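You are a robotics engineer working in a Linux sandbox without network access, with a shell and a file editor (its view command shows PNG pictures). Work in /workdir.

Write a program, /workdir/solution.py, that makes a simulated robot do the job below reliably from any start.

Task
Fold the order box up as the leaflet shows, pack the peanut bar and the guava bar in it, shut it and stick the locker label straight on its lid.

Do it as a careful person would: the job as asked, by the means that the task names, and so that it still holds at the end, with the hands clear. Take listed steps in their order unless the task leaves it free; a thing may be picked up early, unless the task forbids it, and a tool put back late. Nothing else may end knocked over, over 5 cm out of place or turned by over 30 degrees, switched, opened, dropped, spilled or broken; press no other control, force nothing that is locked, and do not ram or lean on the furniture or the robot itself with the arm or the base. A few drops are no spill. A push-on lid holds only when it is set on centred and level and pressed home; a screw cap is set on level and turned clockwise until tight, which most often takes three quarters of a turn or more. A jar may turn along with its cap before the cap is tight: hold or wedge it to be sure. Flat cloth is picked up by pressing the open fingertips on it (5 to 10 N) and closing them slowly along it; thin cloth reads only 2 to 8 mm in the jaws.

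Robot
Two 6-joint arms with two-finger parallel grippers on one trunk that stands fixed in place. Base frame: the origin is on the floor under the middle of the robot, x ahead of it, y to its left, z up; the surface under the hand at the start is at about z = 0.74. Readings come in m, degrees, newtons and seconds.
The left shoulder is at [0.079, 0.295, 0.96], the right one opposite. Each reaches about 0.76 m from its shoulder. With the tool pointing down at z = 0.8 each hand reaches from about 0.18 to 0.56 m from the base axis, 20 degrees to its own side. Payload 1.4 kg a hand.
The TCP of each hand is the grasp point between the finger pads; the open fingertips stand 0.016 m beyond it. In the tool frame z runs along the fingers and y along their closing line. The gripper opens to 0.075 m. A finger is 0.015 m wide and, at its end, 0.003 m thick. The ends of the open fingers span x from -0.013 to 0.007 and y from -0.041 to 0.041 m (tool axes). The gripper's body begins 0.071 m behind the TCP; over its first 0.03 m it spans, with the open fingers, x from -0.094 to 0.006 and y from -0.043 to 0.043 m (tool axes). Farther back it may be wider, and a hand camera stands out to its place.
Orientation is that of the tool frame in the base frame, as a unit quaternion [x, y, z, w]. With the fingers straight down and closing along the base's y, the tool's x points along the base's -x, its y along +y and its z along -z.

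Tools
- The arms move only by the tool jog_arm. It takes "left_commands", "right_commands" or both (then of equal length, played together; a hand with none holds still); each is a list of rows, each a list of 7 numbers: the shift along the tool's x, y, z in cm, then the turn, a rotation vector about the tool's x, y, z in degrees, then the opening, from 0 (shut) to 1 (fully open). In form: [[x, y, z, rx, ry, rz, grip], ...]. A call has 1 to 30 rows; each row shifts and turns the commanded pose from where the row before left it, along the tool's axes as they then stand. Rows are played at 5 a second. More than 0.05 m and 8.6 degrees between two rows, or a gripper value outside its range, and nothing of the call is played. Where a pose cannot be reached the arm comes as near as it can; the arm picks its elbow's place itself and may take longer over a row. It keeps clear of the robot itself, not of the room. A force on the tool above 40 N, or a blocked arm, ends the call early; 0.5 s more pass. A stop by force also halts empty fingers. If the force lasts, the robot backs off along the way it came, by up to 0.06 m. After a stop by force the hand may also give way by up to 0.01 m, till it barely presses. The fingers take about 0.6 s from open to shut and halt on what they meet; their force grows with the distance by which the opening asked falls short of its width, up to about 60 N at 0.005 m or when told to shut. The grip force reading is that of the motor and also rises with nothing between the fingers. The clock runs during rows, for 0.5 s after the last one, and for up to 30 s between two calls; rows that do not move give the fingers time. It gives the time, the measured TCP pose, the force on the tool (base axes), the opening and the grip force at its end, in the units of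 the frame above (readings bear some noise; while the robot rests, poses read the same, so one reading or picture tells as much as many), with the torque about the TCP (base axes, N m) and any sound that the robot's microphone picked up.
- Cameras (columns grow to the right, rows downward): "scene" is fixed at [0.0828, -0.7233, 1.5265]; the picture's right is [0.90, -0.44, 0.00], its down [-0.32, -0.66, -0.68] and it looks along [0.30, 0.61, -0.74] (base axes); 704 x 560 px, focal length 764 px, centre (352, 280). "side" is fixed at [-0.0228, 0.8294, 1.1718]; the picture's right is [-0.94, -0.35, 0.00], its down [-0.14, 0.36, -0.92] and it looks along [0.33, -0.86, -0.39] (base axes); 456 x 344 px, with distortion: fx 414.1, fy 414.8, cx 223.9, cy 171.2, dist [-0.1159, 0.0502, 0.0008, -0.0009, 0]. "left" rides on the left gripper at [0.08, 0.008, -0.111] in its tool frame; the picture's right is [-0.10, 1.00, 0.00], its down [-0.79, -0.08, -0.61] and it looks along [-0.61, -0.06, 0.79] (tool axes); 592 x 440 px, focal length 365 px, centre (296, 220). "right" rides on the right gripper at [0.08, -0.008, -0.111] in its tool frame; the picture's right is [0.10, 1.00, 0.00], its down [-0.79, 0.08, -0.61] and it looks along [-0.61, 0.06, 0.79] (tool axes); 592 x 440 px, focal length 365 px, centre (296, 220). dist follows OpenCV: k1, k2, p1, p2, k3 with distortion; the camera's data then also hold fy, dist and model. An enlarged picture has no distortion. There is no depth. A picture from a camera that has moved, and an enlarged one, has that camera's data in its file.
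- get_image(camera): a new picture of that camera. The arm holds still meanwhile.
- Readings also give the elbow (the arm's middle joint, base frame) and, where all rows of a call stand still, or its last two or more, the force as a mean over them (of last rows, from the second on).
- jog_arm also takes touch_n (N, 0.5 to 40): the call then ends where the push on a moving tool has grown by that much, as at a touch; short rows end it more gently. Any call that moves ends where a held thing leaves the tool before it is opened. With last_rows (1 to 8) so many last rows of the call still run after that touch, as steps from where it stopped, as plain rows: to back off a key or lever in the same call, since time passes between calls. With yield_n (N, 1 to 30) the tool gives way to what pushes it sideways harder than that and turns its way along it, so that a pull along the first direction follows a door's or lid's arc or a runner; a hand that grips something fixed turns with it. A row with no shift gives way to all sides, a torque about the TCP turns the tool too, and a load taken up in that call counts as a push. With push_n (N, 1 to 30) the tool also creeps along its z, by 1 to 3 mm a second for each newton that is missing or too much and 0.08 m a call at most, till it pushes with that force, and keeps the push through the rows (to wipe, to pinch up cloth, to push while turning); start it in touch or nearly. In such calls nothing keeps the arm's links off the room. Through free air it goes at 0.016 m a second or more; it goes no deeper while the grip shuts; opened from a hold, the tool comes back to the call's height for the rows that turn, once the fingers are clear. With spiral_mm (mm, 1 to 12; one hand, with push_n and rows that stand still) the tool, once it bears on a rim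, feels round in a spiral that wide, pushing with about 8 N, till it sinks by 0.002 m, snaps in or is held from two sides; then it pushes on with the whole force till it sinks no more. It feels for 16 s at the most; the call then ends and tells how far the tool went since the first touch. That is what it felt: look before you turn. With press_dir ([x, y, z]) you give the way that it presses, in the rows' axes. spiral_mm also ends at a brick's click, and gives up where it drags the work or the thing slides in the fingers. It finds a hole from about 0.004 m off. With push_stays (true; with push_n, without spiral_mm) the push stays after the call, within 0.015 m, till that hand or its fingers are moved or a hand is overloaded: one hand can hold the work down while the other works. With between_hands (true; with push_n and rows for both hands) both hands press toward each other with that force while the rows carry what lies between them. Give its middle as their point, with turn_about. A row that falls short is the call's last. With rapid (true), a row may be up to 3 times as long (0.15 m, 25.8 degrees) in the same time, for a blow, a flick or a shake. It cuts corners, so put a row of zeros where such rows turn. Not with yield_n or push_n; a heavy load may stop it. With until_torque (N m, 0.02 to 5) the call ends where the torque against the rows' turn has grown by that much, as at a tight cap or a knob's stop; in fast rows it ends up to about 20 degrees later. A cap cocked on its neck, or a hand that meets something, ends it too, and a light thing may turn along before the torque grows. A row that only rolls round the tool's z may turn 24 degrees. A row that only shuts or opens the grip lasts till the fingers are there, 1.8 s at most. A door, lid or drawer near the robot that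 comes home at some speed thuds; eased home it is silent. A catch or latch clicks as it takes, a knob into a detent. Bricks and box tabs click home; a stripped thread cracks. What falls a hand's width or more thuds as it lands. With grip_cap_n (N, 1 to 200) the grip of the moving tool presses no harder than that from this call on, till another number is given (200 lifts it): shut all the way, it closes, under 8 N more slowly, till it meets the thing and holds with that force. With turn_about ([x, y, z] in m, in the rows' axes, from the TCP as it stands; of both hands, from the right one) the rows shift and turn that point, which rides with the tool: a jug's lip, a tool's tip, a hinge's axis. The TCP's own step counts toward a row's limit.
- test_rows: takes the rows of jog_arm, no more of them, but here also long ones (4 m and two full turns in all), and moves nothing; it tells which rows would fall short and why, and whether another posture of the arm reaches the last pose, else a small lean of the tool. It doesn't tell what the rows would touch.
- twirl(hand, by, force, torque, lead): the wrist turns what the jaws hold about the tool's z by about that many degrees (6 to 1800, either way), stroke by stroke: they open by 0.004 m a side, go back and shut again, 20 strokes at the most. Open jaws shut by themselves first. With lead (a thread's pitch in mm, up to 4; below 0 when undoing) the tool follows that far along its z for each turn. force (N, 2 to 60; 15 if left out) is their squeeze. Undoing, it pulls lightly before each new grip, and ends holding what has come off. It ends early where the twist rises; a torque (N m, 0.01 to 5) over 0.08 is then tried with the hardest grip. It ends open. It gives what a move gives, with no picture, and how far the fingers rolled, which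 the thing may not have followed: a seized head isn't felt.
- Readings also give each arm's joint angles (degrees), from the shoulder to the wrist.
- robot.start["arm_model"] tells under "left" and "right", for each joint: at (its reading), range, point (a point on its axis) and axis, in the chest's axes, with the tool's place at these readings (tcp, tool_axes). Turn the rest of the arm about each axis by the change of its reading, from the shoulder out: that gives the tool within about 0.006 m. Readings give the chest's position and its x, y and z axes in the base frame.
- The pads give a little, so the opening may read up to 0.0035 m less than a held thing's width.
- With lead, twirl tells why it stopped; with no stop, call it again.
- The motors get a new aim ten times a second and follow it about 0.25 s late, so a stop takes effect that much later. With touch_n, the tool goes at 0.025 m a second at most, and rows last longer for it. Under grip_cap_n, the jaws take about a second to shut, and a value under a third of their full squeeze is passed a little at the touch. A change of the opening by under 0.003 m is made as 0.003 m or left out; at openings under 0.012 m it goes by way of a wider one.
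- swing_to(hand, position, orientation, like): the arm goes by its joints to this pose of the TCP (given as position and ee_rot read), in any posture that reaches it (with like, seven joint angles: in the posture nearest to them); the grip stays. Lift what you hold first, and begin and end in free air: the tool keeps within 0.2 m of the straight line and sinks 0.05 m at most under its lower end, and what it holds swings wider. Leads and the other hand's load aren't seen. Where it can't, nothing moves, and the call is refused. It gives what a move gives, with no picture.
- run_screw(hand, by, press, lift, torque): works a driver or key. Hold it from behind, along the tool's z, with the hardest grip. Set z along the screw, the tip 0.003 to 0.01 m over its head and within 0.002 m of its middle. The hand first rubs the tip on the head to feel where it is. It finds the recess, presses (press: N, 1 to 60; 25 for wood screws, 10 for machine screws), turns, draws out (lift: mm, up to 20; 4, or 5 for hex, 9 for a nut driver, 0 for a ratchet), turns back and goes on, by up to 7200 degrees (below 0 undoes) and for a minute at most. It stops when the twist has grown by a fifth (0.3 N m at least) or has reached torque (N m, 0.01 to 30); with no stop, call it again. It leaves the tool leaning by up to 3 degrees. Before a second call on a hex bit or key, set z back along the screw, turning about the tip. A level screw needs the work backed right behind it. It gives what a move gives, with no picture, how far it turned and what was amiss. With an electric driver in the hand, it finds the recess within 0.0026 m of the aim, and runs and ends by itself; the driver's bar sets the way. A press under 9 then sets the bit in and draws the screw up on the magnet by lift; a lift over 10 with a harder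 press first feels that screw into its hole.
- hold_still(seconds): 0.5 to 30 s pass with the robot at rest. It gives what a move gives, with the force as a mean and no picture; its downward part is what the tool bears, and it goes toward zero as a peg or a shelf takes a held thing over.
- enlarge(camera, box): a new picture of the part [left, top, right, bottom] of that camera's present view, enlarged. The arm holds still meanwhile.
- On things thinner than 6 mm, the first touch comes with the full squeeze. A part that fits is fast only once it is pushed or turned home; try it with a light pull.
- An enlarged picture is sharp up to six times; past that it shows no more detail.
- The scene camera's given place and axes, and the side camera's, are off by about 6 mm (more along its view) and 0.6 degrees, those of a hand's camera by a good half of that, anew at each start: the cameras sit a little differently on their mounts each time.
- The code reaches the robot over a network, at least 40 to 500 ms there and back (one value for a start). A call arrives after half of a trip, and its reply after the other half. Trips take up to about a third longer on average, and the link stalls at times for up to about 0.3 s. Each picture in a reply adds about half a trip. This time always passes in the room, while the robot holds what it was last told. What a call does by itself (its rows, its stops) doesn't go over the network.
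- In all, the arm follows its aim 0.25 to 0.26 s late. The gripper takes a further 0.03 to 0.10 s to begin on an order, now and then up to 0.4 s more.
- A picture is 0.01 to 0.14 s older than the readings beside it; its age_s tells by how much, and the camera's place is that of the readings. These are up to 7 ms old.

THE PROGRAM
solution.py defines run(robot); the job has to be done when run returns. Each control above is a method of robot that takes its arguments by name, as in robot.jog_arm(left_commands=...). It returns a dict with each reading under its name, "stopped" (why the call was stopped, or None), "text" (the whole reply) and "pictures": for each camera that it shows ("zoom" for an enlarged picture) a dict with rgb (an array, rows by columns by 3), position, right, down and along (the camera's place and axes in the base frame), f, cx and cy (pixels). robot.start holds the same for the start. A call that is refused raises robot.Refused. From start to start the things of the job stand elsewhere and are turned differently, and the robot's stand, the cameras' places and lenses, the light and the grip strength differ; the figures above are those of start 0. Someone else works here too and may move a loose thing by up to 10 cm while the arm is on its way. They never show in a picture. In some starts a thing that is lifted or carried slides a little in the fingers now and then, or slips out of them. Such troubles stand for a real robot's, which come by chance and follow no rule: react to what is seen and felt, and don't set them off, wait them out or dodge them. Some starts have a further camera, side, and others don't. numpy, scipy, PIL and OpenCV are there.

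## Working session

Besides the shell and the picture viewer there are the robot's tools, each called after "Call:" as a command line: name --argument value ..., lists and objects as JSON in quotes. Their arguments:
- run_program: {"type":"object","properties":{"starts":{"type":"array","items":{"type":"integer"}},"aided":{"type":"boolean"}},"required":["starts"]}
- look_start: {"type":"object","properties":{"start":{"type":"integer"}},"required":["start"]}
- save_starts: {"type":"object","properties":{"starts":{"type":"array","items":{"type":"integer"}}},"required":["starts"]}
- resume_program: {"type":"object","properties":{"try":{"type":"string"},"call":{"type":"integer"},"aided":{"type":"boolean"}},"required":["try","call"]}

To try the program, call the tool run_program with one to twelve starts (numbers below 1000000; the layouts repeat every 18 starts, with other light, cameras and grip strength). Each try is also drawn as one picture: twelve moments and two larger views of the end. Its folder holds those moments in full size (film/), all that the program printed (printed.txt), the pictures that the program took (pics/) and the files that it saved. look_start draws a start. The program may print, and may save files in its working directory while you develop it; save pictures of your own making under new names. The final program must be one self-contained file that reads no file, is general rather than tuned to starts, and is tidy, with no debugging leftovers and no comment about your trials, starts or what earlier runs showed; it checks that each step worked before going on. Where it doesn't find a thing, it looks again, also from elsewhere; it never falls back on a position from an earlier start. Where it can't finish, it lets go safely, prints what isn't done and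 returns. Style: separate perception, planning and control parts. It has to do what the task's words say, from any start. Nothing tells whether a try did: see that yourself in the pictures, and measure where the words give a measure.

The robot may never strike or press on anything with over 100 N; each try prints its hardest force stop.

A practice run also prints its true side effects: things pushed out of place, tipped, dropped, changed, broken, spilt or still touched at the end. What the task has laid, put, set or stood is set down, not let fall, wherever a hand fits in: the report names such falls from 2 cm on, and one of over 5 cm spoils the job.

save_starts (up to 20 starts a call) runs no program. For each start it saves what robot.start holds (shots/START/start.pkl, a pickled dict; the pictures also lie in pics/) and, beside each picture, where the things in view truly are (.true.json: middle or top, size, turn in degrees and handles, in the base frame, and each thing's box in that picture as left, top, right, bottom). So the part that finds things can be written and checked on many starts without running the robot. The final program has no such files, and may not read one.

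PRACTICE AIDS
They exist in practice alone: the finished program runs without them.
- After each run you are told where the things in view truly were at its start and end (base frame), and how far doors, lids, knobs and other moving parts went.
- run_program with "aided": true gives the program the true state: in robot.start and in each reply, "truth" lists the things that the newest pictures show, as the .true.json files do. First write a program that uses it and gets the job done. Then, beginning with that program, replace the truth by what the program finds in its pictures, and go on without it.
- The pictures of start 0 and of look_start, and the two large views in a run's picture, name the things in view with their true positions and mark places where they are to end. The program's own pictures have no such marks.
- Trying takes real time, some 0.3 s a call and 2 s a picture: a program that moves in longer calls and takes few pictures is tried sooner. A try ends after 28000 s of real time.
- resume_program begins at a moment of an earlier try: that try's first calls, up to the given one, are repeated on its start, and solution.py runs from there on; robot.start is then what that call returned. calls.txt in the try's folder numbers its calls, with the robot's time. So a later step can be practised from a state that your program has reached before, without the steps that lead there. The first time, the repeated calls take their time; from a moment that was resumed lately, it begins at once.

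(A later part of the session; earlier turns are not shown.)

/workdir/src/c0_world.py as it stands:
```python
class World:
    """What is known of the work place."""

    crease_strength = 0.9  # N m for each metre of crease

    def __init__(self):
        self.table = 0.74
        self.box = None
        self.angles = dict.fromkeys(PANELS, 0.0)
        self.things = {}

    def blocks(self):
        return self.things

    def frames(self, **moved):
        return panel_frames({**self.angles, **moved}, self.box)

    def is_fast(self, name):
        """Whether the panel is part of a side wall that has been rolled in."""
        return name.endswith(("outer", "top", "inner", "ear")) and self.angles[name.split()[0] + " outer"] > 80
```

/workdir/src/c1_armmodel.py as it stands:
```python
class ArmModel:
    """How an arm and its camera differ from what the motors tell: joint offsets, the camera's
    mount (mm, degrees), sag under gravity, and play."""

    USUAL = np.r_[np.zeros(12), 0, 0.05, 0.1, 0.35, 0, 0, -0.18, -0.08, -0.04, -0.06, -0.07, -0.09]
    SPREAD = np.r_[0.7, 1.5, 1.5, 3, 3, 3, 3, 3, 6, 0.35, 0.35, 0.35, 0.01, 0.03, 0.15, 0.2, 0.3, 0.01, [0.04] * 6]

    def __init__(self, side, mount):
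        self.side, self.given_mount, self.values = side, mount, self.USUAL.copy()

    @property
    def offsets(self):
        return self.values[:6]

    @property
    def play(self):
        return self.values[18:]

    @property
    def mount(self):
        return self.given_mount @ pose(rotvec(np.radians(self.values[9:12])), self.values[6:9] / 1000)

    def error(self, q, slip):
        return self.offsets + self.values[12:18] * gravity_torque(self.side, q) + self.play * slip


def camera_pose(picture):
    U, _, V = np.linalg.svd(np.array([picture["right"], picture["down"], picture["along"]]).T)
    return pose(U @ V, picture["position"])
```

```bash
cd /workdir && wc -l src/* exp/* && cat bx.sh out.sh
```

```text
  172 src/a_geom.py
   82 src/b_model.py
   20 src/c0_world.py
   29 src/c1_armmodel.py
  251 src/d_plan.py
  141 src/e_ctl.py
  102 src/f0_hands.py
  101 src/f1_moves.py
  194 exp/ctl0.py
   57 exp/dev0.py
  147 exp/dev1.py
   24 exp/e1.py
   15 exp/e10.py
   18 exp/e11.py
    5 exp/e12.py
   17 exp/e2.py
   13 exp/e3.py
   15 exp/e4.py
   25 exp/e5.py
   19 exp/e6.py
   18 exp/e7.py
   15 exp/e8.py
   18 exp/e9.py
   54 exp/flatfit.py
 1552 total
#!/bin/bash
/workdir/build.sh src/a_geom.py src/b_model.py src/c0_world.py src/c1_armmodel.py src/d_plan.py src/e_ctl.py src/f0_hands.py src/f1_moves.py exp/flatfit.py exp/dev1.py "$@"
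#!/bin/bash
d=${1:-$(ls -d /workdir/runs/* | tail -1)}; date +%T; echo $d; grep . $d/printed.txt | cut -c1-260
```

```bash
cd /workdir && cat src/a_geom.py src/b_model.py src/c0_world.py src/c1_armmodel.py
```

```text
from dataclasses import dataclass, field, replace
from itertools import product

import cv2
import numpy as np
from scipy.spatial.transform import Rotation

# ----------------------------------------------------------------------------------------------
# Geometry: poses are 4 x 4 matrices, lengths in m, angles in degrees
# ----------------------------------------------------------------------------------------------

X, Y, Z = np.eye(3)
SIDES = ("left", "right")
SIGN = {"left": 1.0, "right": -1.0}
OTHER = {"left": "right", "right": "left"}


def unit(v):
    v = np.asarray(v, float)
    return v / np.maximum(np.linalg.norm(v, axis=-1, keepdims=True), 1e-12)


def sin(degrees):
    return np.sin(np.radians(degrees))


def cos(degrees):
    return np.cos(np.radians(degrees))


def rotvec(v):
    """The rotation matrix of a rotation vector in radians."""
    return cv2.Rodrigues(np.asarray(v, float))[0]


def rot(axis, degrees):
    K = np.array([[0, -axis[2], axis[1]], [axis[2], 0, -axis[0]], [-axis[1], axis[0], 0]])
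    angle = np.asarray(degrees, float)[..., None, None]
    return np.eye(3) + sin(angle) * K + (1 - cos(angle)) * (K @ K)


def log_rot(R):
    return Rotation.from_matrix(R).as_rotvec()


def pose(R=np.eye(3), p=(0.0, 0.0, 0.0)):
    T = np.zeros(np.broadcast_shapes(np.shape(R)[:-2], np.shape(p)[:-1]) + (4, 4))
    T[..., :3, :3], T[..., :3, 3], T[..., 3, 3] = R, p, 1.0
    return T


def inv(T):
    return pose(T[:3, :3].T, -T[:3, :3].T @ T[:3, 3])


def apply(T, points):
    points = np.asarray(points, float)
    if T.ndim == 2 or points.ndim == 1:
        return points @ np.swapaxes(T[..., :3, :3], -1, -2) + T[..., :3, 3]
    return points @ np.swapaxes(T[..., :3, :3], -1, -2) + T[..., None, :3, 3]


def shifted(T, by):
    return pose(T[..., :3, :3], T[..., :3, 3] + by)


def turn_about(point, axis, degrees):
    R = rot(axis, degrees)
    return pose(R, point - R @ np.asarray(point, float))


def gap(A, B):
    """Distance and angle between two poses."""
    cosine = (np.trace(A[:3, :3].T @ B[:3, :3]) - 1) / 2
    return np.linalg.norm(A[:3, 3] - B[:3, 3]), np.degrees(np.arccos(np.clip(cosine, -1, 1)))


def blend(A, B, s):
    R = A[:3, :3] @ rotvec(s * log_rot(A[:3, :3].T @ B[:3, :3]))
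    return pose(R, (1 - s) * A[:3, 3] + s * B[:3, 3])


def wrap(degrees, period=360.0):
    return (degrees + period / 2) % period - period / 2


# ----------------------------------------------------------------------------------------------
# Arm kinematics
# ----------------------------------------------------------------------------------------------

ARM_BASE = {"left": np.array([0.06, 0.3, 0.96]), "right": np.array([0.06, -0.3, 0.96])}
LINKS = np.array([[0, 0, 0], [0.02, 0, 0], [0, 0, 0.264], [0.245, 0, 0.06], [0.074, 0, 0], [0, 0, 0]], float)
JOINT_AXES = np.array([Z, Y, Y, Y, Z, X])
FLANGE_TO_TCP = pose(np.array([-Z, Y, X]).T, (0.1663, 0.0, -0.044))
TCP_TO_TIP = pose(p=(0.0, 0.0, 0.016))
TIP_TO_TCP = inv(TCP_TO_TIP)
WIDEST = 0.075
LINK_MASSES = [(1, 1.47, (0, 0, 0.13)), (2, 0.98, (0.12, 0, 0.054)), (3, 0.47, (0.054, 0, 0.04)),
               (4, 0.4, (0, 0, 0)), (5, 0.7, (0.075, 0, 0))]
JOINT_STIFFNESS = np.array([80.0, 80.0, 80.0, 10.0, 10.0, 10.0])  # N m a radian
JOINT_LOW = np.array([-140.0, -84.0, -84.0, -84.0, -84.0, -114.0])
JOINT_HIGH = np.array([140.0, 114.0, 81.0, 84.0, 84.0, 114.0])


def joints_from_reading(side, reading):
    s = SIGN[side]
    a = reading
    return np.array([-s * a[0], a[1], a[3] - 90, a[4], s * (a[5] - 90), -s * a[6]])


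def joints_to_reading(side, q):
    s = SIGN[side]
    return [float(a) for a in (-s * q[0], q[1], 0, q[2] + 90, q[3], 90 + s * q[4], -s * q[5])]


def link_frames(side, q):
    """The frames after each of the six joints, and that of the TCP."""
    T, frames = pose(p=ARM_BASE[side]), []
    for i, (link, axis) in enumerate(zip(LINKS, JOINT_AXES)):
        T = T @ pose(rot(axis, q[..., i]), link)
        frames.append(T)
    return frames + [T @ FLANGE_TO_TCP]


def forward(side, q):
    return link_frames(side, q)[-1]


def inverse(side, T):
    """The elbow-up joint angles for TCP poses; NaN where they are out of reach."""
    F = T @ inv(FLANGE_TO_TCP)
    w = F[..., :3, 3] - ARM_BASE[side]
    yaw = np.arctan2(w[..., 1], w[..., 0])
    M = rot(Z, -np.degrees(yaw)) @ F[..., :3, :3]
    pitch = np.arctan2(-M[..., 2, 0], M[..., 0, 0])
    swing = np.arcsin(np.clip(M[..., 1, 0], -1, 1))
    roll = np.arctan2(-M[..., 1, 2], M[..., 1, 1])
    r = np.hypot(w[..., 0], w[..., 1]) - LINKS[1, 0] - LINKS[4, 0] * np.cos(pitch)
    h = w[..., 2] + LINKS[4, 0] * np.sin(pitch)
    upper, fore = LINKS[2, 2], np.linalg.norm(LINKS[3])
    cosine = (r * r + h * h - upper ** 2 - fore ** 2) / (2 * upper * fore)
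    bend = np.arccos(np.where(np.abs(cosine) > 1, np.nan, cosine))
    shoulder = np.arctan2(r, h) - np.arctan2(fore * np.sin(bend), upper + fore * np.cos(bend))
    elbow = bend - np.arctan2(LINKS[3, 0], LINKS[3, 2])
    return np.degrees(np.stack([yaw, shoulder, elbow, pitch - shoulder - elbow, swing, roll], axis=-1))


def joint_margin(q):
    """Degrees left to the nearest joint's end; negative where the joints can't be set so."""
    return np.nan_to_num(np.minimum(q - JOINT_LOW, JOINT_HIGH - q).min(axis=-1), nan=-90.0)


def jacobian(side, q, beyond=0.0):
    """How a point this far beyond the TCP moves with each joint's radian."""
    frames = link_frames(side, q)
    point = apply(frames[-1], beyond * Z)
    return np.stack([np.cross(F[..., :3, :3] @ a, point - F[..., :3, 3]) for F, a in zip(frames, JOINT_AXES)], -1)


def give(side, q):
    """The degrees by which each joint gives for a newton at the fingertips."""
    return np.degrees(jacobian(side, q, 0.0145) / JOINT_STIFFNESS)


def gravity_torque(side, q):
    frames, torque = link_frames(side, q), np.zeros(6)
    axes = np.array([F[:3, :3] @ a for F, a in zip(frames, JOINT_AXES)])
    origins = np.array([F[:3, 3] for F in frames[:6]])
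    for link, mass, centre in LINK_MASSES:
        arms = apply(frames[link], centre) - origins[:link + 1]
        torque[:link + 1] += 9.81 * mass * (arms[:, 0] * axes[:link + 1, 1] - arms[:, 1] * axes[:link + 1, 0])
    return torque
# ----------------------------------------------------------------------------------------------
# The order box: rigid panels on creases. Its frame lies in the middle of the bottom panel,
# with x toward the lid, y to the left and z up.
# ----------------------------------------------------------------------------------------------

CARD = 0.003  # thickness of the board


class Panel:
    """A panel as it lies in the flat blank. Corners are in mm; a third entry marks that the
    edge from that corner on is a crease and not a cut."""

    def __init__(self, parent, pivot, axis, corners, holes=()):
        self.parent = parent
        self.pivot = np.array([pivot[0], pivot[1], 0.0]) / 1000
        self.axis = np.asarray(axis, float)
        self.outline = np.array([[c[0], c[1], 0.0] for c in corners]) / 1000
        self.holes = [np.array([[c[0], c[1], 0.0] for c in hole]) / 1000 for hole in holes]
        samples = [self._sample(self.outline, [len(c) == 2 for c in corners], 1.0)]
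        samples += [self._sample(hole, [True] * len(hole), -1.0) for hole in self.holes]
        self.edge_points = np.vstack([s[0] for s in samples])
        self.edge_normals = np.vstack([s[1] for s in samples])
        self.outward = np.cross(Z, self.axis)

    @staticmethod
    def _sample(loop, is_cut, outward, spacing=0.004):
        following = np.roll(loop, -1, axis=0)
        outward *= np.sign(np.cross(loop, following)[:, 2].sum())
        points, normals = [np.zeros((0, 3))], [np.zeros((0, 3))]
        for a, b, cut in zip(loop, following, is_cut):
            n = int(np.linalg.norm(b - a) / spacing + 0.1)
            if cut and n:
                points.append(a + np.outer((np.arange(n) + 0.5) / n, b - a))
                normals.append(np.tile(outward * np.cross(unit(b - a), Z), (n, 1)))
        return np.vstack(points), np.vstack(normals)


def make_panels():
    c = "crease"
    notch = [(-115.3 + 10.5 * np.sin(a), 10.5 * np.cos(a)) for a in np.linspace(0, np.pi, 7)]
    corner = [(255 + 22 * np.sin(a), 55.7 + 22 * np.cos(a)) for a in np.linspace(0, np.pi / 2, 6)]
    slots = [[(a * 18, b * 84.6), (a * 42, b * 84.6), (a * 42, b * 89), (a * 18, b * 89)]
             for a in (1, -1) for b in (1, -1)]
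    panels = {
        "bottom": Panel("table", (56.5, 0), Y,
                        [(56.5, 93.2, c), (-56.5, 93.2, c), (-56.5, -93.2, c), (56.5, -93.2, c)], slots),
        "front": Panel("bottom", (-56.5, 0), Y,
                       [(-56.5, 90, c), (-115.3, 90)] + notch + [(-115.3, -90, c), (-56.5, -90, c)]),
        "back": Panel("bottom", (56.5, 0), -Y, [(56.5, 90, c), (114.2, 90, c), (114.2, -90, c), (56.5, -90, c)]),
        "lid": Panel("back", (114.2, 0), -Y, [(114.2, 82, c), (223.6, 82, c), (223.6, -82, c), (114.2, -82, c)]),
        "tuck": Panel("lid", (223.6, 0), -Y,
                      [(223.6, 77.7)] + corner + [(u, -v) for u, v in corner[::-1]] + [(223.6, -77.7, c)]),
    }
    ear = [(113, 90), (111.1, 118.2), (96.9, 143), (64, 143), (59.5, 138.4), (59.5, 90, c)]
    wing = [(218.8, 82), (201.5, 131.5), (164, 131.5), (149, 122.8), (137, 113.8), (126.2, 103), (120, 92.4),
            (118, 82, c)]
    inner = [(54.3, 158.1), (51, 215), (41, 215), (39, 218.3), (21, 218.3), (19, 215)]
    inner += [(-u, v) for u, v in inner[:0:-1]] + [(-54.3, 158.1, c)]
    outer = [(58.3, 93.2), (58.3, 151.3, c), (-58.3, 151.3), (-58.3, 93.2, c)]
    top = [(54.5, 151.3), (54.5, 158.1, c), (-54.5, 158.1), (-54.5, 151.3, c)]
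    for side, s in SIGN.items():
        def mirrored(corners, along=1.0):
            return [(along * p[0], s * p[1]) + tuple(p[2:]) for p in corners]
        panels[side + " front ear"] = Panel("front", (0, s * 90), s * X, mirrored(ear, -1.0))
        panels[side + " back ear"] = Panel("back", (0, s * 90), s * X, mirrored(ear))
        panels[side + " wing"] = Panel("lid", (0, s * 82), s * X, mirrored(wing))
        panels[side + " outer"] = Panel("bottom", (0, s * 93.2), s * X, mirrored(outer))
        panels[side + " top"] = Panel(side + " outer", (0, s * 151.3), s * X, mirrored(top))
        panels[side + " inner"] = Panel(side + " top", (0, s * 158.1), s * X, mirrored(inner))
    return panels


PANELS = make_panels()


def panel_frames(angles, box=np.eye(4)):
    """For each panel, the pose that carries its points in the flat blank to where they are.
    The bottom's angle is that by which it is tipped up about its rear edge."""
    frames = {}
    for name, panel in PANELS.items():
        frames[name] = frames.get(panel.parent, box) @ turn_about(panel.pivot, panel.axis, angles.get(name, 0.0))
    return frames
class World:
    """What is known of the work place."""

    crease_strength = 0.9  # N m for each metre of crease

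    def __init__(self):
        self.table = 0.74
        self.box = None
        self.angles = dict.fromkeys(PANELS, 0.0)
        self.things = {}

    def blocks(self):
        return self.things

    def frames(self, **moved):
        return panel_frames({**self.angles, **moved}, self.box)

    def is_fast(self, name):
        """Whether the panel is part of a side wall that has been rolled in."""
        return name.endswith(("outer", "top", "inner", "ear")) and self.angles[name.split()[0] + " outer"] > 80
class ArmModel:
    """How an arm and its camera differ from what the motors tell: joint offsets, the camera's
    mount (mm, degrees), sag under gravity, and play."""

    USUAL = np.r_[np.zeros(12), 0, 0.05, 0.1, 0.35, 0, 0, -0.18, -0.08, -0.04, -0.06, -0.07, -0.09]
    SPREAD = np.r_[0.7, 1.5, 1.5, 3, 3, 3, 3, 3, 6, 0.35, 0.35, 0.35, 0.01, 0.03, 0.15, 0.2, 0.3, 0.01, [0.04] * 6]

    def __init__(self, side, mount):
        self.side, self.given_mount, self.values = side, mount, self.USUAL.copy()

    @property
    def offsets(self):
        return self.values[:6]

    @property
    def play(self):
        return self.values[18:]

    @property
    def mount(self):
        return self.given_mount @ pose(rotvec(np.radians(self.values[9:12])), self.values[6:9] / 1000)

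    def error(self, q, slip):
        return self.offsets + self.values[12:18] * gravity_torque(self.side, q) + self.play * slip


def camera_pose(picture):
    U, _, V = np.linalg.svd(np.array([picture["right"], picture["down"], picture["along"]]).T)
    return pose(U @ V, picture["position"])
```

```bash
cd /workdir && cat src/d_plan.py src/e_ctl.py
```

```text
# ==============================================================================================
# PLANNING: the room that arms and things take up, and the choice among ways to make a move
# ==============================================================================================

class Failure(Exception):
    """A step that didn't work or can't be made."""


def chain_of_balls(a, b, count):
    return np.linspace(a, b, count) / 1000


FINGER_BALLS = np.vstack([chain_of_balls((3, 1.5, 12, 3), (0, 3, -10, 6), 3),
                          chain_of_balls((-3, 1.5, 12, 3), (-17, 3, -11, 6), 3),
                          chain_of_balls((-2, 5, -22, 8), (-7, 12, -52, 13), 3),
                          chain_of_balls((-22, 5, -23, 8), (-42, 10, -52, 13), 3),
                          chain_of_balls((-25, 12, -54, 13), (-80, 8, -62, 12), 3)])
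HAND_BALLS = np.vstack([chain_of_balls((x, -30, -77, 17), (x, 30, -77, 17), 3) for x in (-80, -44, -9)]
                       + [chain_of_balls((-44, 0, -105, 32), (-44, 0, -180, 32), 4),
                          chain_of_balls((-80, 0, -100, 15), (-80, 0, -100, 15), 1),
                          chain_of_balls((0, 0, -122, 9), (65, 0, -122, 9), 5)])
CAMERA_BALL = np.array([0.088, 0.009, -0.122, 0.019])
LINK_BALLS = {3: np.vstack([chain_of_balls((74, 0, 58, 34), (74, 0, 76, 34), 2),
                            chain_of_balls((25, 0, 0, 36), (52, 0, 72, 28), 3)]),
              2: chain_of_balls((30, 0, 55, 36), (245, 0, 60, 34), 7),
              1: chain_of_balls((0, 0, 110, 40), (0, 0, 264, 42), 4)}
FINGERS = 2 * len(FINGER_BALLS)  # the first balls of an arm cover its fingers,
FINGER_ENDS = 12  # and the first of those the fingers' ends
HAND = FINGERS + len(HAND_BALLS) + 1


def arm_balls(side, q, opening):
    """The middles and radii of balls that cover an arm, for any number of postures."""
    frames = link_frames(side, q)
    mirror = np.tile([[1, 1, 1, 1], [1, -1, 1, 1]], (len(FINGER_BALLS), 1))
    hand = np.vstack([np.repeat(FINGER_BALLS, 2, axis=0) * mirror, HAND_BALLS, CAMERA_BALL * [1, SIGN[side], 1, 1]])
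    spread = np.zeros((HAND, 3))
    spread[:FINGERS, 1] = mirror[:, 1] / 2
    middles = [apply(frames[-1], hand[:, :3] + np.asarray(opening)[..., None, None] * spread)]
    middles += [apply(frames[link], balls[:, :3]) for link, balls in LINK_BALLS.items()]
    radii = np.concatenate([hand[:, 3]] + [balls[:, 3] for balls in LINK_BALLS.values()])
    return np.concatenate(middles, axis=-2).astype(np.float32), radii.astype(np.float32)


def ball_gaps(a, b):
    """For each posture in a, the least room between its balls and any of those in b."""
    here, there = a[0].reshape(-1, 3), b[0].reshape(-1, 3)
    squares = (here ** 2).sum(1)[:, None] + (there ** 2).sum(1) - 2 * here @ there.T
    room = (np.sqrt(np.abs(squares)) - np.resize(b[1], len(there))).min(axis=1)
    return (room.reshape(a[0].shape[:-1]) - a[1]).min(axis=-1)


@dataclass
class Block:
    frame: np.ndarray
    half: np.ndarray
    berth: float = 0.025  # the room that an arm should leave to it
    weight: float = 4.0

    def gaps(self, balls):
        local = np.abs(apply(inv(self.frame).astype(np.float32), balls[0])) - np.float32(self.half)
        x, y, z = np.moveaxis(local, -1, 0)
        outside = np.sqrt(np.maximum(x, 0) ** 2 + np.maximum(y, 0) ** 2 + np.maximum(z, 0) ** 2)
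        return outside + np.minimum(np.maximum(np.maximum(x, y), z), 0) - balls[1]


SHELF = Block(pose(p=(0.03, 0.0, 0.868)), np.array([0.12, 0.49, 0.026]), 0.03, 6.0)  # both arms stand on it
SHOULDERS = {side: Block(pose(p=ARM_BASE[side] + [0.01, 0, -0.01]), np.array([0.05, 0.05, 0.06]), 0.03, 6.0)
             for side in SIDES}
ARM_BERTH = 0.035
LEAST_ROOM = 0.008  # nearer to itself than this, the robot cuts a move short


def panel_block(name, frame):
    outline = PANELS[name].outline
    low, high = outline.min(axis=0), outline.max(axis=0)
    if name.endswith("wing"):
        low = low + [0.015, 0, 0]
    limp = name.endswith(("ear", "wing", "tuck"))
    return Block(frame @ pose(p=(low + high) / 2), (high - low) / 2 + [0, 0, CARD / 2], 0.012, 0.7 if limp else 1.5)


def crowding(room, berth):
    return np.maximum(0, 1 - room / berth) ** 2


@dataclass
class Step:
    """A waypoint of the fingertips."""
    tip: np.ndarray
    opening: float = 0.0
    push: np.ndarray = field(default_factory=lambda: np.zeros(3))  # the force that they exert there
    angles: dict = field(default_factory=dict)  # the creases that have moved by then
    pace: float = 0.008  # the way covered in one row
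    exact: bool = False  # whether the arm is trimmed onto this step before it goes on


@dataclass
class Move:
    side: str
    steps: list
    cost: float = 0.0
    note: object = None


class Planner:
    def __init__(self, world, arms):
        self.world, self.arms = world, arms
        self.random = np.random.default_rng(0)

    def obstacles(self, angles):
        world = self.world
        blocks = dict(world.blocks(), shelf=SHELF)
        if world.box is not None:
            frames = panel_frames({**world.angles, **angles}, world.box)
            blocks.update({name: panel_block(name, frame) for name, frame in frames.items()})
        return blocks

    def gaps(self, balls, angles, touched):
        """The room that each posture leaves to each obstacle. Fingers may meet the touched ones,
        and their ends may come close to whatever lies flat."""
        gaps = {"table": (balls[0][..., FINGER_ENDS:, 2] - balls[1][FINGER_ENDS:]).min(axis=-1) - self.world.table}
        blocks = {"table": Block(np.eye(4), np.zeros(3), 0.012)}
        for name, block in self.obstacles(angles).items():
            flat = block.frame[2, 3] + np.abs(block.frame[2, :3]) @ block.half < self.world.table + 0.006
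            if not flat:
                blocks[name] = block
                gaps[name] = block.gaps(balls)[..., FINGERS if name in touched else 0:].min(axis=-1)
        return gaps, blocks

    def as_read(self, side, q, pushes=None):
        """The joint angles that the robot reads in true postures, or that it is asked for to push there."""
        lead = 0.0 if pushes is None else np.einsum("...i,...ij", pushes, give(side, q))
        return q - self.arms[side].model.offsets + lead

    def own_room(self, side, q, openings):
        """The room between each posture and the robot's stand, as the robot itself reckons it."""
        balls = arm_balls(side, self.as_read(side, q), openings)
        return np.minimum(SHELF.gaps(balls).min(axis=-1), SHOULDERS[side].gaps(balls)[..., :HAND].min(axis=-1))

    def costs(self, side, tips, openings, angles, touched):
        """How cramped each row of tip poses is, apart from the other arm; and its joint angles."""
        q = inverse(side, tips @ TIP_TO_TCP)
        margin = joint_margin(self.as_read(side, q)).min(axis=1)
        steady = np.nan_to_num(np.abs(np.diff(q, axis=1, prepend=q[:, :1]))).max(axis=(1, 2)) < 120
        able = np.flatnonzero((margin > 0) & steady)
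        costs = np.full(len(tips), np.inf)
        if len(able):
            openings = np.broadcast_to(openings, q.shape[:2])[able]
            middles, radii = arm_balls(side, q[able], openings)
            worst = {}
            for i, moved in enumerate(angles):
                gaps, blocks = self.gaps((middles[:, i], radii), moved, touched)
                for name, block in blocks.items():
                    worst[name] = np.maximum(worst.get(name, 0), block.weight * crowding(gaps[name], block.berth))
            own = self.own_room(side, q[able], openings).min(axis=1)
            total = sum(worst.values()) + 1.5 * crowding(margin[able], 12.0) + 6 * crowding(own, 0.025)
            costs[able] = np.where(own > LEAST_ROOM, total, np.inf)
        return costs, q

    def ranked(self, moves, touched):
        """The moves that can be made, cheapest first, each with its joint angles."""
        found = []
        for side in SIDES:
            own = [move for move in moves if move.side == side]
            if own:
                tips = np.array([[step.tip for step in move.steps] for move in own])
                openings = np.array([[step.opening for step in move.steps] for move in own])
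                costs, q = self.costs(side, tips, openings, [step.angles for step in own[0].steps], touched)
                found += [(replace(m, cost=m.cost + c), j) for m, c, j in zip(own, costs, q) if np.isfinite(c)]
        if not found:
            raise Failure("no arm reaches there")
        return sorted(found, key=lambda entry: entry[0].cost)

    def between_arms(self, side, q, openings, other_q, other_openings, pushes=None, other_pushes=None):
        """The cost of each posture of one arm beside all the given postures of the other."""
        other = OTHER[side]
        true = ball_gaps(arm_balls(side, q, openings), arm_balls(other, other_q, other_openings))
        read = ball_gaps(arm_balls(side, self.as_read(side, q), openings),
                         arm_balls(other, self.as_read(other, other_q), other_openings))
        if pushes is not None:
            read = np.minimum(read, ball_gaps(arm_balls(side, self.as_read(side, q, pushes), openings),
                                              arm_balls(other, self.as_read(other, other_q, other_pushes), other_openings)))
        return 6 * crowding(np.minimum(true, read), ARM_BERTH) + 20 * (read < LEAST_ROOM)

    def best(self, moves, touched):
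        return self.ranked(moves, touched)[0][0]

    def best_with_hold(self, moves, touched, holds):
        """The best move together with a way for the other hand to hold the box down meanwhile."""
        ranked, best = self.ranked(moves, touched), None
        for side in SIDES:
            own = [entry for entry in ranked if entry[0].side == side][:25]
            options = [hold for hold in holds if hold.side != side]
            if not own or not options or own[0][0].cost > ranked[0][0].cost + 3:
                continue
            states = [{}] + [step.angles for step in own[0][0].steps if step.angles]
            tips = np.array([hold.steps[-1].tip for hold in options])
            costs, q = self.costs(OTHER[side], np.repeat(tips[:, None], len(states), axis=1), 0.0, states,
                                  [name for name in PANELS if self.world.is_fast(name)])
            costs += [hold.cost for hold in options]
            fair = np.argsort(costs)[:min(150, np.isfinite(costs).sum())]
            for move, joints in own:
                if not len(fair) or (best and move.cost + costs[fair[0]] >= best[0]):
                    break
                twist = np.max([np.abs(np.cross(s.tip[:3, 3] - tips[fair, :3, 3], s.push)[:, 2]) for s in move.steps], 0)
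                total = move.cost + costs[fair] + 3 * twist ** 2 + self.between_arms(
                    OTHER[side], q[fair, 0], 0.0, joints, np.array([step.opening for step in move.steps]),
                    options[0].steps[-1].push, np.array([step.push for step in move.steps]))
                if best is None or total.min() < best[0]:
                    best = (total.min(), move, options[fair[total.argmin()]])
        if best is None:
            raise Failure("the box can't be held there")
        return replace(best[1], cost=best[0]), best[2]

    def way(self, side, goal, opening, load=None):
        """Tip poses that lead through free air from where the arm is aimed to the goal."""
        arm, other = self.arms[side], self.arms[OTHER[side]]
        ends = inverse(side, np.array([arm.aim, goal]) @ TIP_TO_TCP)
        if np.isnan(ends).any():
            raise Failure("out of the arm's reach")
        s = np.linspace(0, 1, 25)[:, None]
        bends = np.hstack([6.75 * s * (1 - s) ** 2, 6.75 * s ** 2 * (1 - s)])
        straight = forward(side, ends[0] + s * (ends[1] - ends[0]))
        length = np.linalg.norm(np.diff(straight[:, :3, 3], axis=0), axis=1).sum()
        best, reach = (np.inf, np.zeros((2, 3)), None), min(0.06, 0.01 + length / 3)
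        detours = np.array([[Z * a, Z * b] for a, b in ((0, 0), (1, 1), (2, 0.3), (0.3, 2), (2, 2))]) * reach * 0.6
        for _ in range(5):
            q = inverse(side, shifted(straight, bends @ detours))
            for detour, path in zip(detours, q):
                cost = 4 * np.linalg.norm(detour, axis=1).sum()
                if cost < best[0] and joint_margin(self.as_read(side, path[2:-2])).min() > -2:
                    cost += self._way_cost(side, path[1:-1], opening, other, load)
                    best = min(best, (cost, detour, path), key=lambda entry: entry[0])
            if best[0] - 4 * np.linalg.norm(best[1], axis=1).sum() < 0.4:
                break
            detours = best[1] + reach * self.random.normal(size=(14, 2, 3)) * 0.7
        if best[2] is None:
            raise Failure("no free way for the arm")
        return best[2], best[0]

    def _way_cost(self, side, path, opening, other, load):
        balls = arm_balls(side, path, opening)
        if load is not None:
            balls = (np.concatenate([balls[0], apply(forward(side, path) @ TCP_TO_TIP, load[:, :3])], axis=1),
                     np.concatenate([balls[1], load[:, 3]]))
        gaps, blocks = self.gaps(balls, {}, ())
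        gaps["table"] = balls[0][..., 2].min(axis=-1) - self.world.table - 0.012
        costs = sum(2 * block.weight * crowding(gaps[name], block.berth + 0.006) for name, block in blocks.items())
        costs += 10 * crowding(self.own_room(side, path, opening), 0.03)
        return (costs + self.between_arms(side, path, opening, other.true_joints, other.opening)).sum() / 2
# ==============================================================================================
# CONTROL: the soft arms, aimed so that the fingertips go where they should
# ==============================================================================================

BREAKAWAY = 0.15  # degrees of travel over which a joint's friction turns round


def trailing(side, q, slip):
    """The degrees by which each joint trails its command when it has last moved that way."""
    load = gravity_torque(side, q)
    band = [0.43, 0.27, 0.32, 0.85, 0.82, 0.68] + np.abs(load) * [0, 0.14, 0.14, 0.27, 0.49, 0]
    return band * slip + [-0.09, 0.07, -0.28, 0.22, -0.03, -0.01] + load * [0, -0.03, -0.01, -0.09, -0.34, 0]


def read_pose(reply, side):
    return pose(Rotation.from_quat(reply[side + "_ee_rot"]).as_matrix(), reply[side + "_position"])


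class Arm:
    def __init__(self, side, reply):
        self.side = side
        self.model = ArmModel(side, inv(read_pose(reply, side)) @ camera_pose(reply["pictures"][side]))
        self.slip = np.zeros(6)  # the way in which each joint has last moved
        self.read(reply)
        self.aimed_opening = min(self.opening, WIDEST)
        self.restart(read_pose(reply, side))

    def read(self, reply):
        q = joints_from_reading(self.side, reply[self.side + "_joint angles"])
        J = jacobian(self.side, q)
        finer = np.array(reply[self.side + "_position"]) - forward(self.side, q)[:3, 3]
        self.q = q + np.degrees(J.T @ np.linalg.solve(J @ J.T + 0.002 * np.eye(3), finer))
        self.opening = reply[self.side + "_opening"]

    def restart(self, command):
        self.command, self.slip, self.trim, self.push = command, np.zeros(6), np.zeros(6), np.zeros(3)
        self.aim, self.aimed_q = self.tip, self.q.copy()

    @property
    def true_joints(self):
        return self.q + self.model.error(self.q, self.slip)

    @property
    def tip(self):
        return forward(self.side, self.true_joints) @ TCP_TO_TIP

    def command_for(self, tip, push):
        """The pose to ask for so that, past friction and give, the tips get there with that force."""
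        q = inverse(self.side, tip @ TIP_TO_TCP)
        if np.isnan(q).any():
            raise Failure("out of the arm's reach")
        q = q - self.model.error(q, np.zeros(6))
        self.slip = np.clip(self.slip + (q - self.aimed_q) / BREAKAWAY, -1, 1)
        self.aim, self.aimed_q, self.push = tip, q, push
        lead = trailing(self.side, q, self.slip) - self.model.play * self.slip + self.trim
        return forward(self.side, np.clip(q + lead + push @ give(self.side, q), JOINT_LOW - 3, JOINT_HIGH + 3))

    def exerted(self):
        """The force of the fingertips, judged by how far the joints trail their commands."""
        lag = inverse(self.side, self.command) - self.q - trailing(self.side, self.q, self.slip)
        return np.linalg.lstsq(give(self.side, self.q).T, lag, rcond=None)[0]


class Body:
    """Both arms and the cameras."""

    def __init__(self, robot):
        self.robot = robot
        self.arms = {side: Arm(side, robot.start) for side in SIDES}
        self.heard = ""

    def call(self, name, **arguments):
        reply = getattr(self.robot, name)(**arguments)
        if "left_position" in reply:
            for arm in self.arms.values():
                arm.read(reply)
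            self.heard += reply["text"]
        return reply

    def follow(self, **steps):
        """Leads one hand, or both together, through their steps."""
        now = {side: Step(self.arms[side].aim, self.arms[side].aimed_opening, self.arms[side].push) for side in steps}
        rows = {side: [] for side in steps}
        for goals in zip(*steps.values()):
            goals = dict(zip(steps, goals))
            count = 1
            for side, goal in goals.items():
                distance, angle = gap(now[side].tip, goal.tip)
                change = np.linalg.norm((goal.push - now[side].push) * [1, 1, 0.25])
                count = max(count, *np.ceil([distance / goal.pace, angle / 7, change / 1.5,
                                             abs(goal.opening - now[side].opening) / 0.025]).astype(int))
            for s in np.arange(1, count + 1) / count:
                self._add_rows(rows, {side: Step(blend(now[side].tip, goal.tip, s),
                                                 (1 - s) * now[side].opening + s * goal.opening,
                                                 (1 - s) * now[side].push + s * goal.push)
                                      for side, goal in goals.items()})
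            now = goals
        self._play(rows)

    def _add_rows(self, rows, goals):
        ends = {side: (self.arms[side].command, self.arms[side].command_for(goal.tip, goal.push))
                for side, goal in goals.items()}
        count = max(int(max(distance / 0.048, angle / 8.3)) + 1 for distance, angle in (gap(*e) for e in ends.values()))
        for side, (start, end) in ends.items():
            arm = self.arms[side]
            arm.aimed_opening = float(np.clip(goals[side].opening, 0, WIDEST))
            for s in np.arange(1, count + 1) / count:
                command = blend(start, end, s)
                change, arm.command = inv(arm.command) @ command, command
                rows[side].append([*(100 * change[:3, 3]).tolist(), *np.degrees(log_rot(change[:3, :3])).tolist(),
                                   arm.aimed_opening / WIDEST])

    def _play(self, rows):
        for first in range(0, len(next(iter(rows.values()))), 30):
            reply = self.call("jog_arm", **{side + "_commands": own[first:first + 30] for side, own in rows.items()})
            if reply["stopped"] or "out of reach" in reply["text"]:
                for side in rows:
                    self._regain(side, reply)
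                raise Failure("a move ended early: %s" % (reply["stopped"] or "out of reach"))

    def _regain(self, side, reply):
        """After a move that was cut short, makes the commanded pose known again."""
        arm, here = self.arms[side], read_pose(reply, side)
        try:
            self.call("swing_to", hand=side, position=here[:3, 3].tolist(), like=joints_to_reading(side, arm.q),
                      orientation=Rotation.from_matrix(here[:3, :3]).as_quat().tolist())
        except self.robot.Refused:
            pass
        arm.restart(here)

    def settle(self, side, tolerance=0.002, tries=2):
        """In free air, trims the command until the tips are at their aim."""
        arm = self.arms[side]
        for _ in range(tries):
            if np.linalg.norm((arm.tip - arm.aim)[:3, 3] * [1, 1, 0.4]) < tolerance:
                break
            miss = 0.6 * (arm.aimed_q - arm.q - arm.model.play * arm.slip)
            slip = np.clip(arm.slip + miss / BREAKAWAY, -1, 1)
            arm.trim, arm.slip = arm.trim + miss - (slip - arm.slip) * BREAKAWAY, slip
            self.follow(**{side: [Step(arm.aim, arm.aimed_opening)] * 2})
        arm.trim = np.zeros(6)
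```

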